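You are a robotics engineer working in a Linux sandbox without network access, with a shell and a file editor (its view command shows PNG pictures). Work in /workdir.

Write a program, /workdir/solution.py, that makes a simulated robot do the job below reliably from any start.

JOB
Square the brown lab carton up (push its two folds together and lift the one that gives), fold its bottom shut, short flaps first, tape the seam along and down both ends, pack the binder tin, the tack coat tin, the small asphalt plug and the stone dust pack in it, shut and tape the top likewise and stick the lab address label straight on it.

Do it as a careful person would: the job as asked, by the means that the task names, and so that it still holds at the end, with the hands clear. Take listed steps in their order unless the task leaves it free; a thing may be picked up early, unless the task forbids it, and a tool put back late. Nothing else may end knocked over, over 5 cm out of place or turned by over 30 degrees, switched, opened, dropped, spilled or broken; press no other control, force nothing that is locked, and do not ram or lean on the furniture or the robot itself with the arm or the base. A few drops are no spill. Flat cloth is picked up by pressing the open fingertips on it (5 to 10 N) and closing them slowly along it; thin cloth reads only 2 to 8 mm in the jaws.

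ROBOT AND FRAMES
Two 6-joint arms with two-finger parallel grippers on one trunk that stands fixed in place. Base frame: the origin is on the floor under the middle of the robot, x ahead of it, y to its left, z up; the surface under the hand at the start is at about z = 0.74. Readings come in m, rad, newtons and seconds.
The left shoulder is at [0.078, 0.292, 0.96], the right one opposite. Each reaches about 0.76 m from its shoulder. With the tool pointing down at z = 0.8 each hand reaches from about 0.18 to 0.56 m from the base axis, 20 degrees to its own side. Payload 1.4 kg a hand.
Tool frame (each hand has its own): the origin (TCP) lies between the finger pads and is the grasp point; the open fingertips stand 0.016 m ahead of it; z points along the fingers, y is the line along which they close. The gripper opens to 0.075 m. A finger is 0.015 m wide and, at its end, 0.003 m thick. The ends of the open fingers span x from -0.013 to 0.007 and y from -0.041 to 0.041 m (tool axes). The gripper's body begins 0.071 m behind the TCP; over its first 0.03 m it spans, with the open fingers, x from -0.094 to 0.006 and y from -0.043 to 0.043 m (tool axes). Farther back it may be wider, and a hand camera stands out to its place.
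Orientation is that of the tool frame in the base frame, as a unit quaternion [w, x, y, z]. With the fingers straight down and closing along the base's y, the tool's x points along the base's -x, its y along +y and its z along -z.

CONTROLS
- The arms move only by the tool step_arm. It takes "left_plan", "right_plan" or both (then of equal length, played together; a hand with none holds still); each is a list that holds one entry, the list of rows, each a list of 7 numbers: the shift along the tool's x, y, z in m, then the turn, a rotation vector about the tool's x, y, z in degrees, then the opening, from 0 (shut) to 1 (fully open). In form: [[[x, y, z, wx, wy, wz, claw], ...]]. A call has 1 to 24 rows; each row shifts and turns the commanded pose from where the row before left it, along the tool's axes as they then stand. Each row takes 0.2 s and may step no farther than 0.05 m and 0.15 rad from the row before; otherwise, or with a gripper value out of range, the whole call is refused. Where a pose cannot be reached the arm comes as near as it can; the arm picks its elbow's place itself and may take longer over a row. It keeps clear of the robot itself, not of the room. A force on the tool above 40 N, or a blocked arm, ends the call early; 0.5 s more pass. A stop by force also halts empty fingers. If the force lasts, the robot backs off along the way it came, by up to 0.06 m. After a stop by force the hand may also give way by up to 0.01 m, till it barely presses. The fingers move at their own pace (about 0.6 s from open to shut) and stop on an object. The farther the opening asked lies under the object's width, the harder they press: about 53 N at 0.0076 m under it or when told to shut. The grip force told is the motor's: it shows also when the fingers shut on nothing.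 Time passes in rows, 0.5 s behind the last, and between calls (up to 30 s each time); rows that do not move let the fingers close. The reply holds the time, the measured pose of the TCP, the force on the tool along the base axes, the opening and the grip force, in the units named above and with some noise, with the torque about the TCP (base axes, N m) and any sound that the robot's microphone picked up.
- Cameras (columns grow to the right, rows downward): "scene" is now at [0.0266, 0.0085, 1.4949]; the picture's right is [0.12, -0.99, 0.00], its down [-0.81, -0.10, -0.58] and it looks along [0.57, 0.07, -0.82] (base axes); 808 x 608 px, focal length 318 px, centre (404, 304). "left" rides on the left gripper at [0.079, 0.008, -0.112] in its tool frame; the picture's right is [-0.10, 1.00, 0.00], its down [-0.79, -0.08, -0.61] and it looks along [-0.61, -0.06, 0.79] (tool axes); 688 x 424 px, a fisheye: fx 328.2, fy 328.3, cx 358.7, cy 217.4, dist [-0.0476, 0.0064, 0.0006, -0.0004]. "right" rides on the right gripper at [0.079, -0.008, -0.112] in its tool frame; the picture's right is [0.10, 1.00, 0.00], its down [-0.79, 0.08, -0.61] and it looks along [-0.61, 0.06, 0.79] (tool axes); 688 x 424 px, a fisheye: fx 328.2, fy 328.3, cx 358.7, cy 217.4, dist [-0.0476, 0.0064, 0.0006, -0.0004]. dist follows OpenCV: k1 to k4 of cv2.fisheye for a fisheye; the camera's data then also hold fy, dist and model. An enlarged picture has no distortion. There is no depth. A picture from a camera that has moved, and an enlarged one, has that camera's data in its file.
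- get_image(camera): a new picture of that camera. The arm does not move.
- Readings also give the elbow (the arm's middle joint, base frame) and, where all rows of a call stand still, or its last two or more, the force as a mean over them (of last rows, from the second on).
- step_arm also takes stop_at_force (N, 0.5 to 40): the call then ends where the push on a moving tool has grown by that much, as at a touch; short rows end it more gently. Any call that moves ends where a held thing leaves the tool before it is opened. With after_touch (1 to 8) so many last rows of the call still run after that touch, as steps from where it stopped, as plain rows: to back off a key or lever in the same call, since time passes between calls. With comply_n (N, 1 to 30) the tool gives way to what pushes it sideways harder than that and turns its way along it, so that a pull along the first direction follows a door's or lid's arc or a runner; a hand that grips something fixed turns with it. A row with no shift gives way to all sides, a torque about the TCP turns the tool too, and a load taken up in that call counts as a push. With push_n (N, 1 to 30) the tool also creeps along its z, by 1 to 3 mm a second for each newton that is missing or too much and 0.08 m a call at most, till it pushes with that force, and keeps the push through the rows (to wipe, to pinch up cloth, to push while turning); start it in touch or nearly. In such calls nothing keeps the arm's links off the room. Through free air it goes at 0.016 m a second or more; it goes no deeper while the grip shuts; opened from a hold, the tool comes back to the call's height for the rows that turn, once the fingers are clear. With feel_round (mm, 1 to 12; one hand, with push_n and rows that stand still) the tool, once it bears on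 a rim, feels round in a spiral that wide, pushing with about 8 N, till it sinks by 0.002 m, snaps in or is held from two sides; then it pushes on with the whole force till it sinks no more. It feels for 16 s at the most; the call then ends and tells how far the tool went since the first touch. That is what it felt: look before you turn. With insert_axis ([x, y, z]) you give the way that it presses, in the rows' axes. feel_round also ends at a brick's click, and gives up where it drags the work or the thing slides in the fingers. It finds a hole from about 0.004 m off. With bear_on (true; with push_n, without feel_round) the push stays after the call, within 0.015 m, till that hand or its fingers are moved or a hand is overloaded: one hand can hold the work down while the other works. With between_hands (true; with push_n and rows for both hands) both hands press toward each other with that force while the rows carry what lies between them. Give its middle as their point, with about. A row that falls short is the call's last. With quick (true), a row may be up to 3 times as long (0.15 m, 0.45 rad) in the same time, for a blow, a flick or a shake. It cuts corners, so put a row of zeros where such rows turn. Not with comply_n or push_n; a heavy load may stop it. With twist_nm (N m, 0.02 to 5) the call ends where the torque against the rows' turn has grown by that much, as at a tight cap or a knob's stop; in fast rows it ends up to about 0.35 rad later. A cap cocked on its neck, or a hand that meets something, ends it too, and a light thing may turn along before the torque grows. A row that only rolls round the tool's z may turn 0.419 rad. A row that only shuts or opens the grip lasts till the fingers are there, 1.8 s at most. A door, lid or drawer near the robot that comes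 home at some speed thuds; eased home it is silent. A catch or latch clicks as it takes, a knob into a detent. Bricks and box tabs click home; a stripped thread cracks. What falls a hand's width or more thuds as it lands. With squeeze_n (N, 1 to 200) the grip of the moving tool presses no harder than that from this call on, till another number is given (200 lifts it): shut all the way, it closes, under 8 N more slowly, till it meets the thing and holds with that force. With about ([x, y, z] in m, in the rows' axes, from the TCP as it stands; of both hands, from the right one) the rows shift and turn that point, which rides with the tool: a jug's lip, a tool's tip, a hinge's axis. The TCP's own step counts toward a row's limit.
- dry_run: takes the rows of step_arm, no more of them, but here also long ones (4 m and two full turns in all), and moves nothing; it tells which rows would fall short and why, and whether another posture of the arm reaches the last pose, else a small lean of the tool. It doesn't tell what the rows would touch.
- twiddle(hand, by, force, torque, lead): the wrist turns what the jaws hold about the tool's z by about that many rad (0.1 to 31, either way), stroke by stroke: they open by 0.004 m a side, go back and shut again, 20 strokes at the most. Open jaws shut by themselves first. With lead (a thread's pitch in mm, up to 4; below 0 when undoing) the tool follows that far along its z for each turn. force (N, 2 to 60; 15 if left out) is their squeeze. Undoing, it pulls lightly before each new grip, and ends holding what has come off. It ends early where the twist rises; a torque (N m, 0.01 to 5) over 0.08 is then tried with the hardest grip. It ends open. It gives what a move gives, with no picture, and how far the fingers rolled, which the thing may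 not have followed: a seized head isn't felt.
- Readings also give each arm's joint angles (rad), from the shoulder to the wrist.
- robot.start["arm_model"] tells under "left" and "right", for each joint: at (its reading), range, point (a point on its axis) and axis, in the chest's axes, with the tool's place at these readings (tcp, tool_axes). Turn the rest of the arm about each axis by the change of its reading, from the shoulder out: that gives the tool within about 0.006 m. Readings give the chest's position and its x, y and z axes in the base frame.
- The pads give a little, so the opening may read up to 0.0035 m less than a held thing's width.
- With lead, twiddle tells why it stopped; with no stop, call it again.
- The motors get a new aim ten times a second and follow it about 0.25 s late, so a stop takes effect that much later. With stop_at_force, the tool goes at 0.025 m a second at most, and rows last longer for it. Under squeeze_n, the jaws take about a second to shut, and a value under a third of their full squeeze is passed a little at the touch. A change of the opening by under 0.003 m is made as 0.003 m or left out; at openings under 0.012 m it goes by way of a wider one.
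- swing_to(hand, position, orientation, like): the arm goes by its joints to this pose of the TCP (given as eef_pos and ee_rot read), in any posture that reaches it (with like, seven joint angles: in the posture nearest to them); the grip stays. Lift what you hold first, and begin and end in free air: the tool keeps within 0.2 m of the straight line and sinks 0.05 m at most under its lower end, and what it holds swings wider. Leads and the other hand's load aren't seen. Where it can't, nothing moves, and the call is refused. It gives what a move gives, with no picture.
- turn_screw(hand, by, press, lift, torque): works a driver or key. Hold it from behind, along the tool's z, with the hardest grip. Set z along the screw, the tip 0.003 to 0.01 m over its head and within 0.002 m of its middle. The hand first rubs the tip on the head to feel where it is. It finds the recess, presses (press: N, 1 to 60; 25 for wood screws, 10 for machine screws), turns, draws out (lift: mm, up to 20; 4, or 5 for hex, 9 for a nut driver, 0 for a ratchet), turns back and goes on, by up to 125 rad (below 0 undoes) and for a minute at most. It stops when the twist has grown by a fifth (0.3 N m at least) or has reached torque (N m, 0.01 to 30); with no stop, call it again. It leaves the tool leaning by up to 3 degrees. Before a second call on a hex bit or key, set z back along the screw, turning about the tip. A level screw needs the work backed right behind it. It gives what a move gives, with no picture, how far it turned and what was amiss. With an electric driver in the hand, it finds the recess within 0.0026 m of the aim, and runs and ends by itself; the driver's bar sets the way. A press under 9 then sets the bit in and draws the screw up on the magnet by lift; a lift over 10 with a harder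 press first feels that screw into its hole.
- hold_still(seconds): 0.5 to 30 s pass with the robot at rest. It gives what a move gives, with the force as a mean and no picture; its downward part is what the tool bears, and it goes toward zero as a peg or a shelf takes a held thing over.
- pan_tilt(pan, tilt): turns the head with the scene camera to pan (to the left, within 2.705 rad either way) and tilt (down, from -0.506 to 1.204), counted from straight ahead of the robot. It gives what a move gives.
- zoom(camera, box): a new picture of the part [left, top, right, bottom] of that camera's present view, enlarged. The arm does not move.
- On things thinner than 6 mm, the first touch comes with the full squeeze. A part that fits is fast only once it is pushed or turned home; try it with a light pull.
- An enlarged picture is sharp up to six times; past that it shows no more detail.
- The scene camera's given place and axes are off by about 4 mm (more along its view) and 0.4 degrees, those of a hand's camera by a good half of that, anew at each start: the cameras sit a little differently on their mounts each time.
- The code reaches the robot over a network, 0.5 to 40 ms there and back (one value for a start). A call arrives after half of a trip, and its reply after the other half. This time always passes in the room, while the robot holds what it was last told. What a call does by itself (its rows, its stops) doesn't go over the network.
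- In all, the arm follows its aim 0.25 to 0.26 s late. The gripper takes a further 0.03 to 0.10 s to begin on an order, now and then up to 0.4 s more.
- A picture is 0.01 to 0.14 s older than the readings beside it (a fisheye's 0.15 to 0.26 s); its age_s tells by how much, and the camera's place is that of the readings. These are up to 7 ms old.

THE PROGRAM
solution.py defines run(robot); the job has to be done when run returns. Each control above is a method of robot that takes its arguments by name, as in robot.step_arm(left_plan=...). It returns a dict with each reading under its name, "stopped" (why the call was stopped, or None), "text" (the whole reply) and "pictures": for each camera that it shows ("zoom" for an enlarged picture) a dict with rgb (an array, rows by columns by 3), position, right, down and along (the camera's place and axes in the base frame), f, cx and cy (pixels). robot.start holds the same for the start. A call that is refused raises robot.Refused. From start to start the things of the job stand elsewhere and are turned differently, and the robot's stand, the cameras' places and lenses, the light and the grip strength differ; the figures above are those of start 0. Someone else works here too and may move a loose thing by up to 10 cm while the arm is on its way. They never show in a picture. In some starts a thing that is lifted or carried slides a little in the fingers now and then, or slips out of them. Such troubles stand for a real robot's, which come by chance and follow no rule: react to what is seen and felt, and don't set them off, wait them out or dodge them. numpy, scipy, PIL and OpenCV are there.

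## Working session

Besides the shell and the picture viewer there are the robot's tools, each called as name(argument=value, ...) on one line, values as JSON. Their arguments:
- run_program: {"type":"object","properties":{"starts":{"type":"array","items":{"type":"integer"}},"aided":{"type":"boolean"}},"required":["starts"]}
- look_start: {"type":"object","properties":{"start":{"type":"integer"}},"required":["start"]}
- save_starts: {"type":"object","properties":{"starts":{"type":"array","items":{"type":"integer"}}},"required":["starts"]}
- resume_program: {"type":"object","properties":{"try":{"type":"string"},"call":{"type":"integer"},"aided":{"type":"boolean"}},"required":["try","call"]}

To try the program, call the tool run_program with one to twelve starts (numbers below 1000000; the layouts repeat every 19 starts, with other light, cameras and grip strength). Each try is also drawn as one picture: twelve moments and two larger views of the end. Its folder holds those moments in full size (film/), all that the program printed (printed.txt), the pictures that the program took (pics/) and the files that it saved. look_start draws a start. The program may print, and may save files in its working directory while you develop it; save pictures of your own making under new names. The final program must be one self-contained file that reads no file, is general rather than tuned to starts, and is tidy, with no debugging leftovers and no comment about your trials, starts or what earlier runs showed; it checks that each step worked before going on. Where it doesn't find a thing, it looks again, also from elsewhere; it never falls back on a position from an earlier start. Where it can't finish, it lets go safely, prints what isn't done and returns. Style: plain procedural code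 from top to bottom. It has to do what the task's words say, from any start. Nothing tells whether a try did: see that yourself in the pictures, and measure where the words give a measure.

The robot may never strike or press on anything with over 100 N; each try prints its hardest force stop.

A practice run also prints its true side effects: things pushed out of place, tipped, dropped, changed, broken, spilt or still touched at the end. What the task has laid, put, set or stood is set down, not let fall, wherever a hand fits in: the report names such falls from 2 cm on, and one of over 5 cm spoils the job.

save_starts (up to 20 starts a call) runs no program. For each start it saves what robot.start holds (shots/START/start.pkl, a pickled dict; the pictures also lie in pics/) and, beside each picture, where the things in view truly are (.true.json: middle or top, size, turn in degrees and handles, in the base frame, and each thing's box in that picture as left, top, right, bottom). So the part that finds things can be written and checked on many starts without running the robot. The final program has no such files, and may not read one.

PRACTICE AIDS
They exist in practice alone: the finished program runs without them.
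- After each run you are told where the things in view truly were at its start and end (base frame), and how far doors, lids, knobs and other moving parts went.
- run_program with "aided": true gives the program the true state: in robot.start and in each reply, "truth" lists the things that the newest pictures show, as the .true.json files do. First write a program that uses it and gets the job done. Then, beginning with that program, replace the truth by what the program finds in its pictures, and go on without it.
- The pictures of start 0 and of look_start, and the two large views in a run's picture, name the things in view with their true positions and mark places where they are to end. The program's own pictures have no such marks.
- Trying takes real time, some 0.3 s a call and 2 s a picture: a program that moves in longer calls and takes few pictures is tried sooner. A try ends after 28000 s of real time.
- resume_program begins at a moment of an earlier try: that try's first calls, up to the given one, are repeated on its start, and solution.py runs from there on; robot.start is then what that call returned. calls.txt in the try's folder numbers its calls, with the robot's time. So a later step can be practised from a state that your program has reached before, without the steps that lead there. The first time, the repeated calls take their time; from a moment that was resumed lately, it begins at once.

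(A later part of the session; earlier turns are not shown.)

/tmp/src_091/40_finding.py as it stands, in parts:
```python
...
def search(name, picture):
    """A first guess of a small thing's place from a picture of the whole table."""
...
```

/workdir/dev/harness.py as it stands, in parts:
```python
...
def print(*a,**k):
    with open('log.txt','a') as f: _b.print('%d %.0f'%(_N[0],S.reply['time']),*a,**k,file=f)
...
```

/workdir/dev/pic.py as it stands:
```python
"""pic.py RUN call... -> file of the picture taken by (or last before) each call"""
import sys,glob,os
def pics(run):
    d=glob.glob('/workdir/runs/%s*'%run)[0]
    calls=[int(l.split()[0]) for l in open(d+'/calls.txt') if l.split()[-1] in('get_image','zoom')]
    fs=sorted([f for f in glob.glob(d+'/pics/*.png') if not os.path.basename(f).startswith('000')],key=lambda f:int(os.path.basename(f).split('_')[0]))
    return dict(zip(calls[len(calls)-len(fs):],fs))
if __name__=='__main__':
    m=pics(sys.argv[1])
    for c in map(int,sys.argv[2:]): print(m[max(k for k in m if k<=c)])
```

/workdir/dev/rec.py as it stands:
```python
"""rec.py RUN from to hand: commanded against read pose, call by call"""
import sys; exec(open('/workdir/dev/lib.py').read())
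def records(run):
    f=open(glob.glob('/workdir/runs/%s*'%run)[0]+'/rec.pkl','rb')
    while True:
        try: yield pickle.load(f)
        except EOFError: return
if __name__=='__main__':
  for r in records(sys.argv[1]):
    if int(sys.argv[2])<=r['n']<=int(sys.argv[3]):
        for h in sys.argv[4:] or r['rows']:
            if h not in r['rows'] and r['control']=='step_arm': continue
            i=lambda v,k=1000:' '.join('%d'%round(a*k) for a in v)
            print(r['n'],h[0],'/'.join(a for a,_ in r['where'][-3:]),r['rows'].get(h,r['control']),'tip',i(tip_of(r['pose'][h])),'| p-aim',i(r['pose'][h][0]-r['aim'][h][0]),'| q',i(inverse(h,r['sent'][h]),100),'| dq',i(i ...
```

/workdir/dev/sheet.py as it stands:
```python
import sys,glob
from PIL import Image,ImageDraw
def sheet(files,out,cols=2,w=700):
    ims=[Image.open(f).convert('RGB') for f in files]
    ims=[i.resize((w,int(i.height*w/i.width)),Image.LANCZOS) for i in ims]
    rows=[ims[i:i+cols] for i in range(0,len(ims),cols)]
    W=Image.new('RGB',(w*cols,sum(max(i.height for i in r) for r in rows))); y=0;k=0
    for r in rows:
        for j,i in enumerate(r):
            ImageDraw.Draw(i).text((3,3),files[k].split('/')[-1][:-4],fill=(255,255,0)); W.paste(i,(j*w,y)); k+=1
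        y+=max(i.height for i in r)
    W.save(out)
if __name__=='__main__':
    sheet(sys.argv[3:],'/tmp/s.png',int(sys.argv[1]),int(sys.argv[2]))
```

View /tmp/s.png

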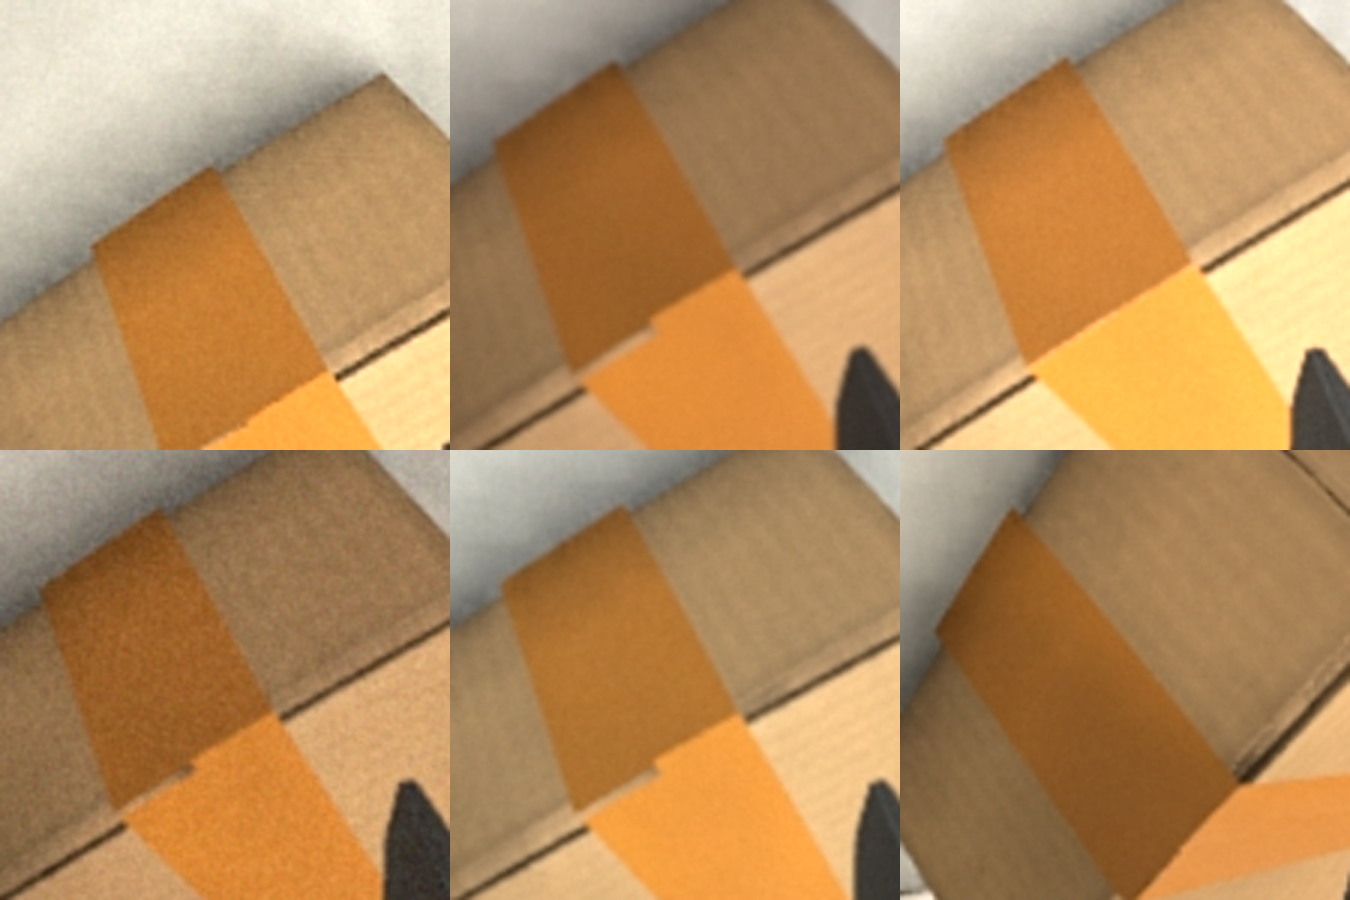

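```bash
cd /workdir; python3 dev/sheet.py 2 688 $(python3 dev/pic.py 091_start175 302 368); python3 dev/rec.py 091_start175 259 267 right | cut -c1-150;  python3 dev/rec.py 091_start175 325 333 right | cut -c1-150; python3 dev/rec.py 091_start175 258 267 left | cut -c1-150
```

```text
259 r _run_code/tape_seam/travel 21 tip 437 -376 1063 | p-aim 1 -2 6 | q -37 -49 257 -66 35 4 | dq 0 2 2 10 -1 0 | F 4 -3 -2 w22 right joints allow a 
261 r tape_seam/roll/move 12 tip 437 -337 1055 | p-aim 5 -25 12 | q -18 -54 258 -54 27 15 | dq -2 2 1 8 -8 -9 | F 1 -7 -4 w22 right joints allow a tur
262 r tape_seam/roll/move 24 tip 436 -322 1139 | p-aim 1 0 5 | q -17 -58 227 -22 20 9 | dq 0 2 3 9 0 0 | F -2 0 -7 w22 right joints allow a turn about
263 r tape_seam/roll/move 3 tip 437 -307 1140 | p-aim 2 0 3 | q -6 -59 226 -20 5 5 | dq 0 3 3 9 1 1 | F 0 -1 -5 w22 right joints allow a turn about th
265 r tape_seam/roll/move 19 tip 431 -306 1120 | p-aim 16 0 72 | q -4 -56 234 1 2 1 | dq 0 -2 -2 -7 0 4 | F -2 0 6 w22 right joints allow a turn about
266 r tape_seam/roll/move 15 tip 432 -219 1121 | p-aim 21 0 82 | q 40 -49 232 2 -40 6 | dq -1 -3 -3 -13 -2 1 | F 0 -4 3 w22 right joints allow a turn 
325 r _run_code/tape_seam/travel 21 tip 439 -377 1066 | p-aim 3 -2 8 | q -40 -47 256 -67 42 4 | dq 0 2 1 10 -1 1 | F 2 -2 -2 w22 right joints allow a 
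327 r tape_seam/roll/move 12 tip 436 -339 1056 | p-aim 6 -25 13 | q -22 -53 258 -54 34 15 | dq -2 2 1 7 -8 -9 | F 2 -5 -4 w22 right joints allow a tur
328 r tape_seam/roll/move 24 tip 435 -324 1139 | p-aim 1 1 4 | q -21 -58 227 -23 27 8 | dq 0 2 3 9 0 1 | F -2 -1 -8 w22 right joints allow a turn abou
329 r tape_seam/roll/move 3 tip 434 -310 1142 | p-aim 1 1 4 | q -10 -60 226 -20 12 5 | dq 0 2 3 9 0 1 | F 1 0 -3 w22 right joints allow a turn about t
331 r tape_seam/roll/move 18 tip 430 -308 1121 | p-aim 16 -1 71 | q -8 -57 235 0 9 1 | dq 0 -2 -3 -7 0 4 | F 0 0 5 w22 right joints allow a turn about
332 r tape_seam/roll/move 15 tip 427 -219 1122 | p-aim 21 2 83 | q 37 -52 234 2 -35 5 | dq 0 -3 -3 -13 -1 2 | F 0 -3 3 w22 right joints allow a turn a
267 l _run_code/tape_seam/move 15 tip 411 -33 986 | p-aim -1 -1 -5 | q -62 54 110 103 -54 86 | dq 0 0 2 -2 1 -1 | F 3 -2 0 w75 left joints allow a tur
```

View /tmp/s.png

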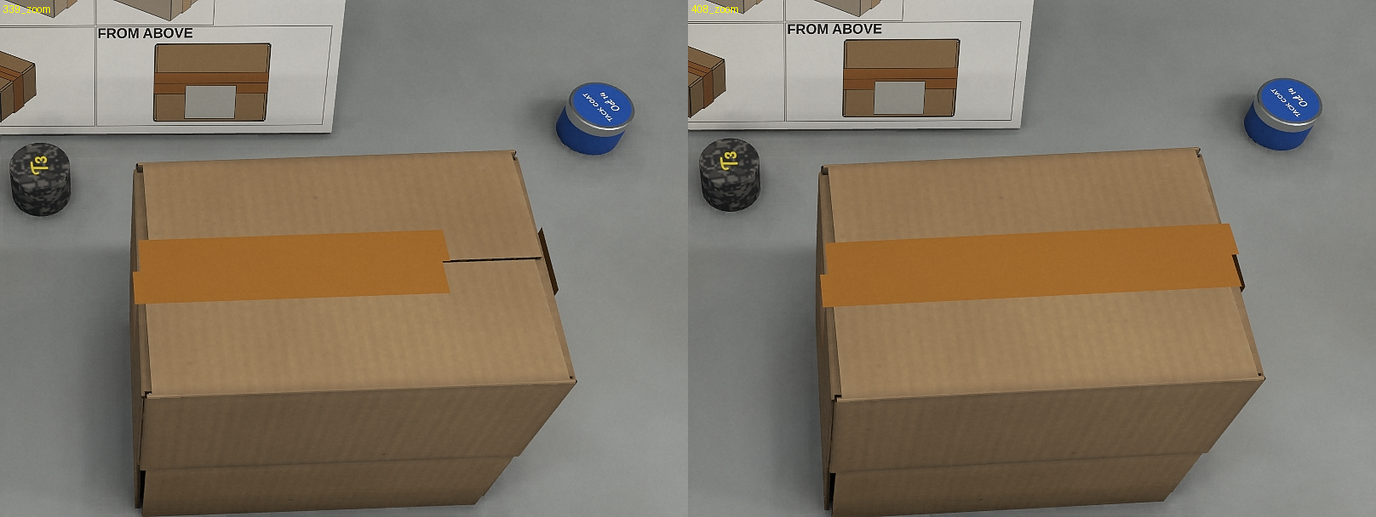

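```bash
cd /workdir; python3 - <<'E'
import glob,re
for run in sorted(glob.glob('runs/08[5-9]*')+glob.glob('runs/091*')):
    try: L=open(run+'/log.txt').read().split('\n')
    except: continue
    out=[];cur=None
    for l in L:
        m=re.search(r'regauge \[(.*?)\] (\S+) (\S+)',l)
        if m:
            if m.group(3) in('t0','t1'): cur=[]; out.append(cur)
            elif cur is not None: cur.append(m.group(3)[1:])
        elif cur is not None and 'tape_seam:' in l: cur.append('!'+l.split('tape_seam:')[1][:28])
    if out: print(run[5:],' | '.join(' '.join(c) for c in out))
E
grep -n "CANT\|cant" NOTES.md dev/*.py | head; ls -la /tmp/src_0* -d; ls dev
```

```text
089_start152 91 89 87 89 ! the gun does not lie right  | 91 88 87 89 91 | 91 88 87 89 91
089_start153 91 88 87 89 91 | 92 88 87 89 91
089_start155 91 88 87 89 91 | 91 88 86 88 90
089_start158 92 88 87 90 90
089_start159 91 89 87 89 91 | 91 89 87 89 92
089_start160 91 89 87 88 91 | 90 88 86 88 91
089_start161 92 89 88 89 92 | 91 89 88 89 92
089_start163 91 87 86 89 90
089_start164 91 89 87 88 90 ! the seam is not taped all a | 91 89 87 89 91 | 91 88 87 88 91
089_start166 91 89 87 89 91 | 91 88 87 89 90
089_start167 92 89 88 89 ! the move was stopped: stopp | 92 89 88 89 91
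089_start169 92 90 89 89 92 | 92 89 88 89 92
091_start173 91 88 86 89 90 | 92 89 87 89 91
091_start175 91 88 86 89 90 ! the seam is not taped all a | 91 88 86 89 91 | 91 88 86 88 90
091_start176 92 89 87 ! the move was stopped: stopp | 91 89 87 89 91 | 93 89 87 ! the move was stopped: stopp | 91 89 87 89 92
091_start177 92 88 86 90 90 | 94 87 86 90 90
091_start180 92 89 88 89 91 | 92 88 87 89 91
091_start181 92 89 88 89 91 | 92 88 87 89 91
091_start182 91 88 87 89 90 | 91 87 86 89 90
091_start183 91 89 87 89 92 | 91 88 87 89 91
091_start184 92 90 88 89 92 | 92 89 88 89 92
091_start186 92 89 88 89 91 | ! the move was stopped: stopp | 92 88 87 89 90
091_start187 90 88 86 88 90 | 90 88 86 88 90
091_start189 92 90 88 89 92 | 92 89 88 89 92
drwxr-xr-x 2 agent agent 4096 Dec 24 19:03 /tmp/src_089
drwxr-xr-x 2 agent agent 4096 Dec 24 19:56 /tmp/src_091
__pycache__
base0.py
build.sh
carve.py
e1.py
e10.py
e11.py
e12.py
e13.py
e14.py
e15.py
e16.py
e17.py
e18.py
e19.py
e2.py
e20.py
e21.py
e22.py
e23.py
e24.py
e25.py
e26.py
e27.py
e28.py
e29.py
e3.py
e30.py
e31.py
e32.py
e33.py
e34.py
e35.py
e36.py
e37.py
e38.py
e4.py
e5.py
e6.py
e7.py
e8.py
e9.py
errs.py
harness.py
kin.py
layouts.py
lib.py
log.py
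mock.py
mock2.py
mock_stubs.py
mockall.sh
pic.py
rec.py
rect.py
ring.py
roller.py
search_far.py
search_tape.py
sheet.py
sub.py
t1.py
t10.py
t11.py
t12.py
t13.py
t14.py
t15.py
t16.py
t17.py
t18.py
t19.py
t2.py
t20.py
t21.py
t22.py
t23.py
t24.py
t3.py
t4.py
t5.py
t6.py
t7.py
t8.py
t9.py
tables.pkl
tailcheck.py
use.sh
vis.py
vox0.npy
vox1.npy
x1.py
x2.py
x3.py
```

```bash
cd /workdir; wc -l src/*; cat src/10_base.py
```

```text
   220 src/10_base.py
   137 src/20_shapes.py
   127 src/24_room.py
   155 src/26_motion.py
   178 src/30_pictures.py
   238 src/40_finding.py
   139 src/50_calibrate.py
   234 src/60_handling.py
   156 src/65_squaring.py
   130 src/70_turning.py
   217 src/75_closing.py
   163 src/80_packing.py
   117 src/85_label.py
    58 src/90_run.py
  2269 total
"""Square up the lab carton, tape its bottom, pack it, tape its top and label it.

Lengths are in metres, forces in newtons, joint angles in radians and all other angles in degrees.
A pose is a pair of a position and a rotation matrix. The carton's axes are u (along its seam, to
the robot's right) and v (across the seam, away from the robot).
"""
from contextlib import suppress
from itertools import islice, product, repeat
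from types import SimpleNamespace

import cv2
import numpy as np
from scipy.optimize import least_squares
from scipy.spatial.distance import cdist
from scipy.spatial.transform import Rotation

X, Y, Z = np.eye(3)
TABLE = 0.74
SIDE = {"left": 1.0, "right": -1.0}
OTHER = {"left": "right", "right": "left"}
OPEN = 0.075

S = SimpleNamespace()  # what is known of the robot and the table


class Trouble(Exception):
    """A step did not work."""


# ---------------------------------------------------------------- geometry

def unit(v):
    return np.asarray(v, float) / np.linalg.norm(v)


def cos(angle):
    return np.cos(np.radians(angle))


def sin(angle):
    return np.sin(np.radians(angle))


def cross(a, b):
    return np.array([a[1] * b[2] - a[2] * b[1], a[2] * b[0] - a[0] * b[2], a[0] * b[1] - a[1] * b[0]])


def rot(axis, angle):
    x, y, z = unit(axis)
    k = np.array([[0, -z, y], [z, 0, -x], [-y, x, 0]])
    return np.eye(3) + sin(angle) * k + (1 - cos(angle)) * k @ k


def rotvec(R):
    return Rotation.from_matrix(R).as_rotvec()


def turned(vector):
    return Rotation.from_rotvec(vector).as_matrix()


def heading(v):
    return np.degrees(np.arctan2(v[1], v[0]))


def toward(angle):
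    return np.array([cos(angle), sin(angle), 0.0])


def level(p, z):
    return np.array([p[0], p[1], z])


def apart(a, b):
    """Distance in the table's plane."""
    return float(np.hypot(a[0] - b[0], a[1] - b[1]))


def between(a, b, share):
    return a[0] + (b[0] - a[0]) * share, a[1] @ turned(rotvec(a[1].T @ b[1]) * share)


def tool(azimuth=0.0, pitch=0.0, roll=0.0, yaw=0.0):
    """Fingers down with the camera toward the robot, then pitched forward, swung left and rolled."""
    return rot(Z, azimuth) @ rot(Y, -pitch) @ np.diag([-1.0, 1, -1]) @ rot(X, -yaw) @ rot(Z, roll)


def axes(x, z):
    return np.column_stack([x, cross(z, x), z])


def leaning(inward, along, angle):
    """Fingers that point into a wall and lean along it by an angle, the camera toward the wall."""
    return axes(sin(angle) * inward - cos(angle) * along, cos(angle) * inward + sin(angle) * along)


# ---------------------------------------------------------------- the arms' kinematics

LOW = np.array([-2.583, -1.535, 0.035, -1.535, -1.535, -2.059])
HIGH = np.array([2.583, 2.059, 3.054, 1.535, 1.535, 2.059])
UPPER, FORE, FORE_BEND, WRIST, HAND, CRANK = 0.2639, 0.2522, 0.2402, 0.074, 0.1662, 0.044
STIFFNESS = np.array([80, 80, 80, 10, 10, 10.0])  # of the motors, N m per rad
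GIVE = np.array([0, 0.0015, 0.0015, 0.012, 0.012, 0.012])  # between motor and link, rad per N m


def base(hand):
    return np.array([0.06, 0.3 * SIDE[hand], 0.96])


def nearer_hand(place):
    return "left" if place[1] > 0 else "right"


def chain(hand, q):
    """The tool's pose, and a point and an axis for each joint."""
    out = np.array([np.cos(q[0]), np.sin(q[0]), 0.0])
    side = np.array([-out[1], out[0], 0.0])
    pitch = q[1] + q[2] + q[3]
    upper, fore, last, below = (out * np.sin(a) + Z * np.cos(a)
                                for a in (q[1], q[1] + q[2] - FORE_BEND, pitch, pitch + np.pi / 2))
    shoulder = base(hand) + 0.02 * out
    elbow = shoulder + UPPER * upper
    wrist = elbow + FORE * fore
    knuckle = wrist + WRIST * last
    z = last * np.cos(q[4]) + side * np.sin(q[4])
    x = below * np.cos(q[5]) + cross(z, below) * np.sin(q[5])
    return ((knuckle + HAND * z + CRANK * x, axes(x, z)),
            np.array([base(hand), shoulder, elbow, wrist, knuckle, knuckle]),
            np.array([Z, side, side, side, -below, z]))


def forward(hand, q):
    return chain(hand, q)[0]


def inverse(hand, pose):
    """Joint angles for a pose; beyond its reach the arm is left stretched."""
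    p, R = pose
    x, z = R[:, 0], R[:, 2]
    knuckle = p - HAND * z - CRANK * x - base(hand)
    azimuth = np.arctan2(knuckle[1], knuckle[0])
    out = np.array([np.cos(azimuth), np.sin(azimuth), 0.0])
    yaw = np.arcsin(np.clip(z[1] * out[0] - z[0] * out[1], -1, 1))
    pitch = (np.arctan2(z @ out, z[2]) + np.pi / 4) % (2 * np.pi) - np.pi / 4
    below = out * np.cos(pitch) - Z * np.sin(pitch)
    roll = np.arctan2(x @ cross(z, below), x @ below)
    a, b = knuckle @ out - 0.02 - WRIST * np.sin(pitch), knuckle[2] - WRIST * np.cos(pitch)
    bend = np.arccos(np.clip((a * a + b * b - UPPER ** 2 - FORE ** 2) / (2 * UPPER * FORE), -1, 1))
    shoulder = np.arctan2(a, b) - np.arctan2(FORE * np.sin(bend), UPPER + FORE * np.cos(bend))
    return np.array([azimuth, shoulder, bend + FORE_BEND, pitch - shoulder - bend - FORE_BEND, yaw, roll])


def levers(hand, q, point):
    """How a point on the hand moves with each joint, a row per joint."""
    _, origins, pivots = chain(hand, q)
    return np.cross(pivots, point - origins)


def sag(hand, q):
    """How far each link hangs off its motor under the arm's own weight."""
    (p, R), origins, pivots = chain(hand, q)
    centres = np.array([origins[1:3].mean(0), origins[2:4].mean(0), origins[4], p + R @ [-0.03, 0, -0.1]])
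    carried = np.array([[1, 1, .35, .65]] * 2 + [[0, 1, .35, .65], [0, 0, .35, .65]] + [[0, 0, 0, .65]] * 2)
    moments = carried @ centres - carried.sum(1)[:, None] * origins
    return -9.81 * GIVE * (pivots[:, 0] * moments[:, 1] - pivots[:, 1] * moments[:, 0])


def true_pose(hand, q, error):
    """Where the tool is when the motors read q, given the six joints' and the base's errors."""
    p, R = forward(hand, q + error[:6] + sag(hand, q))
    return p + error[6:9], R


def motor_angles(hand, pose):
    """What the motors must read for the tool to be truly at a pose."""
    q = inverse(hand, (pose[0] - S.error[hand][6:9], pose[1]))
    return q - S.error[hand][:6] - sag(hand, q)


def freedom(hand, pose):
    """How far the nearest joint is from its limit; below zero the pose is out of reach."""
    q = inverse(hand, (pose[0] - S.error[hand][6:9], pose[1]))
    stretch = 0.5 * (q[2] - FORE_BEND - 0.15)
    q = q - S.error[hand][:6]
    return min((q - LOW).min(), (HIGH - q).min(), stretch)


def eased(hand, pose):
    """Where the wrist can't bend far enough for a pose, the fingers' pitch gives way and their place stays."""
    p, R = pose
    for _ in range(6):
        q = inverse(hand, (p - S.error[hand][6:9], R)) - S.error[hand][:6]
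        if q[3] < HIGH[3] - 0.035:
            break
        R = turned(0.65 * (q[3] - HIGH[3] + 0.04) * np.array([np.sin(q[0]), -np.cos(q[0]), 0])) @ R
    return p, R


def pushing(hand, pose, force, point=None):
    """The aim that makes the soft arm, resting at a pose, push with a force at a point (the fingertips).
    An aim too far off would count as a blocked arm, which limits the force."""
    point = tip_of(pose) if point is None else point
    q = inverse(hand, eased(hand, pose))
    bend = levers(hand, q, point) @ force * (1 / STIFFNESS + GIVE)
    return forward(hand, q + bend * 0.1 / max(0.1, np.linalg.norm(bend @ levers(hand, q, pose[0]))))


def tip_of(pose):
    return pose[0] + 0.016 * pose[1][:, 2]


def tip_at(point, R, offset=(0, 0, 0)):
    """The pose that puts the fingertips, or a spot beside them in tool axes, at a point."""
    return point - R @ (np.asarray(offset) + 0.016 * Z), R


def moved(pose, shift):
    return pose[0] + shift, pose[1]
```

```bash
cd /workdir; cat src/24_room.py
```

```text
# ---------------------------------------------------------------- room for the arms

BODY = [part((-0.055, 0, 0.43), np.eye(3), (0.2, 0.45, 0.43)), part((0, 0, 0.8), np.eye(3), (0.055, 0.055, 0.8), True),
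        *(part(level(base(hand), 0.8), np.eye(3), (0.06, 0.06, 0.16), True) for hand in SIDE)]
HAND_CLOUDS = {}


def obstacles(ignore=(), **supposed):
    """All solid parts, stacked for gaps(); things can be left out, or supposed to be elsewhere."""
    things = {**S.things, **supposed}
    parts = BODY + [a for name, thing in things.items() if name not in ignore for a in shape(name, thing)]
    if "table" not in ignore:
        parts = parts + [part((0.7, 0, TABLE - 0.3), np.eye(3), (0.6, 1.0, 0.3))]
    return stacked(parts)


def arm_cloud(hand, pose, opening=None, loads=True):
    """Points on the hand and its load, the centres of balls that cover the forearm and wrist, and the joints' places."""
    opening = round(S.claw[hand] if opening is None else opening, 3)
    if opening not in HAND_CLOUDS:
        HAND_CLOUDS[opening] = np.vstack(hand_blocks(opening))
    points = HAND_CLOUDS[opening]
    if S.held[hand] and loads:
        points = np.vstack([points, S.held[hand].skin])
    _, joints, pivots = chain(hand, inverse(hand, pose))
    links = np.vstack([np.linspace(joints[2], joints[3], 8), np.linspace(joints[3], joints[4], 3)[1:], joints[4] + 0.04 * pivots[4]])
    return pose[0] + points @ pose[1].T, links, joints


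def room(hand, pose, world, opening=None):
    """How far the arm stays from the obstacles and from itself; below zero also out of its reach."""
    free = 0.4 * freedom(hand, pose)
    if free < 0:
        return free
    points, links, joints = arm_cloud(hand, pose, opening)
    bone, near = unit(joints[2] - joints[1]), points - joints[1]
    own = np.linalg.norm(near - np.clip(near @ bone, 0, UPPER)[:, None] * bone, axis=1).min() - 0.035
    around = gaps(world, np.vstack([links, points]))
    return min(free, own, around[:len(links)].min() - 0.036, around[len(links):].min())


def spacing(name, thing):
    """How far a thing would stay from the other things and the robot's body."""
    return gaps(obstacles([name, "table"]), skin(shape(name, thing), 0.03)).min()


def whole_arm(hand, aim, loads):
    """Like arm_cloud, for all links and with the berth that the robot gives them. It goes by the commanded pose."""
    points, _, (_, shoulder, elbow, wrist, knuckle, _) = arm_cloud(hand, command(hand, aim), None, loads)
    tube = rot(cross(Z, wrist - base(hand)), np.degrees(FORE_BEND)) @ unit(wrist - elbow)
    links = ((np.linspace(shoulder, elbow, 14), 0.047), ([wrist - 0.192 * tube], 0.062), ([knuckle], 0.04),
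             (np.linspace(wrist - 0.17 * tube, wrist - 0.07 * tube, 6), 0.044), (np.linspace(wrist - 0.05 * tube, wrist, 3), 0.052))
    balls = ((points, 0.01), *links)
    return np.vstack([centres for centres, _ in balls]), np.array([radius for centres, radius in balls for _ in centres])


def between_arms(aims, loads=True):
    (a, ra), (b, rb) = (whole_arm(hand, aims[hand], loads) for hand in SIDE)
    return (cdist(a, b) - ra[:, None] - rb).min()


def roomiest(options, measure, enough=0.012):
    """The first option whose measures are all large enough, or else the one whose least is largest."""
    best, most = None, -np.inf
    for option in options:
        least = np.inf
        for value in measure(option):
            least = min(least, value)
            if least <= most:
                break
        if least >= enough:
            return option, least
        if least > most:
            best, most = option, least
    return best, most


def rows_between(a, b, step, turn):
    angle = np.arccos(np.clip((np.trace(a[1].T @ b[1]) - 1) / 2, -1, 1))
    return max(1, int(np.ceil(max(np.linalg.norm(b[0] - a[0]) / step, angle / turn) - 1e-6)))


def joint_path(hand, a, b):
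    start, end = inverse(hand, a), inverse(hand, b)
    probe = [forward(hand, start + (end - start) * s) for s in np.linspace(0, 1, 5)]
    count = 4 * max(rows_between(*pair, 0.004, 0.013) for pair in zip(probe, probe[1:])) // 10 + 1
    return [forward(hand, start + (end - start) * (k + 1) / count) for k in range(count - 1)] + [b]


def route(hand, start, goal, other=None):
    """A path that keeps clear of everything, and of the other arm if its pose is given; else None."""
    world = obstacles()

    def clearance(pose):
        free = room(hand, pose, world)
        return free if other is None or free < 0 else min(free, between_arms({hand: pose, OTHER[hand]: other}))

    ends = [(end[0], clearance(end) - 0.004) for end in (start, goal)]

    def leg(a, b):
        path = joint_path(hand, a, b)
        for pose in path[len(path) // 2::-4] + path[len(path) // 2::4] + path:
            if clearance(pose) < min(0.02, *(free + 0.2 * np.linalg.norm(pose[0] - p) for p, free in ends)):
                return None
        return path

    def exits(end):
        shifts = (0.06 * Z, -0.07 * end[1][:, 2], 0.14 * Z, 0.08 * (Z + SIDE[hand] * Y), 0.1 * SIDE[hand] * Y)
        return [end] + [out for shift in shifts if leg(end, out := eased(hand, moved(end, shift)))]

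    if direct := leg(start, goal):
        return direct
    outs, ins = exits(start), exits(goal)
    for a, b in sorted(product(range(len(outs)), range(len(ins))), key=sum)[1:]:
        if middle := leg(outs[a], ins[b]):
            return (joint_path(hand, start, outs[a]) if a else []) + middle + (joint_path(hand, ins[b], goal) if b else [])
    chance, centre = np.random.default_rng(0), (inverse(hand, start) + inverse(hand, goal)) / 2
    for k in range(400):
        via = forward(hand, np.clip(centre + chance.normal(size=6) * (0.25 + k / 400), LOW + 0.15, HIGH - 0.15))
        if clearance(via) > 0.03:
            first = next((joint_path(hand, start, a) + path for a in outs if (path := leg(a, via))), None)
            last = first and next((path + joint_path(hand, b, goal) for b in ins if (path := leg(via, b))), None)
            if last:
                return first + last
    return None
```

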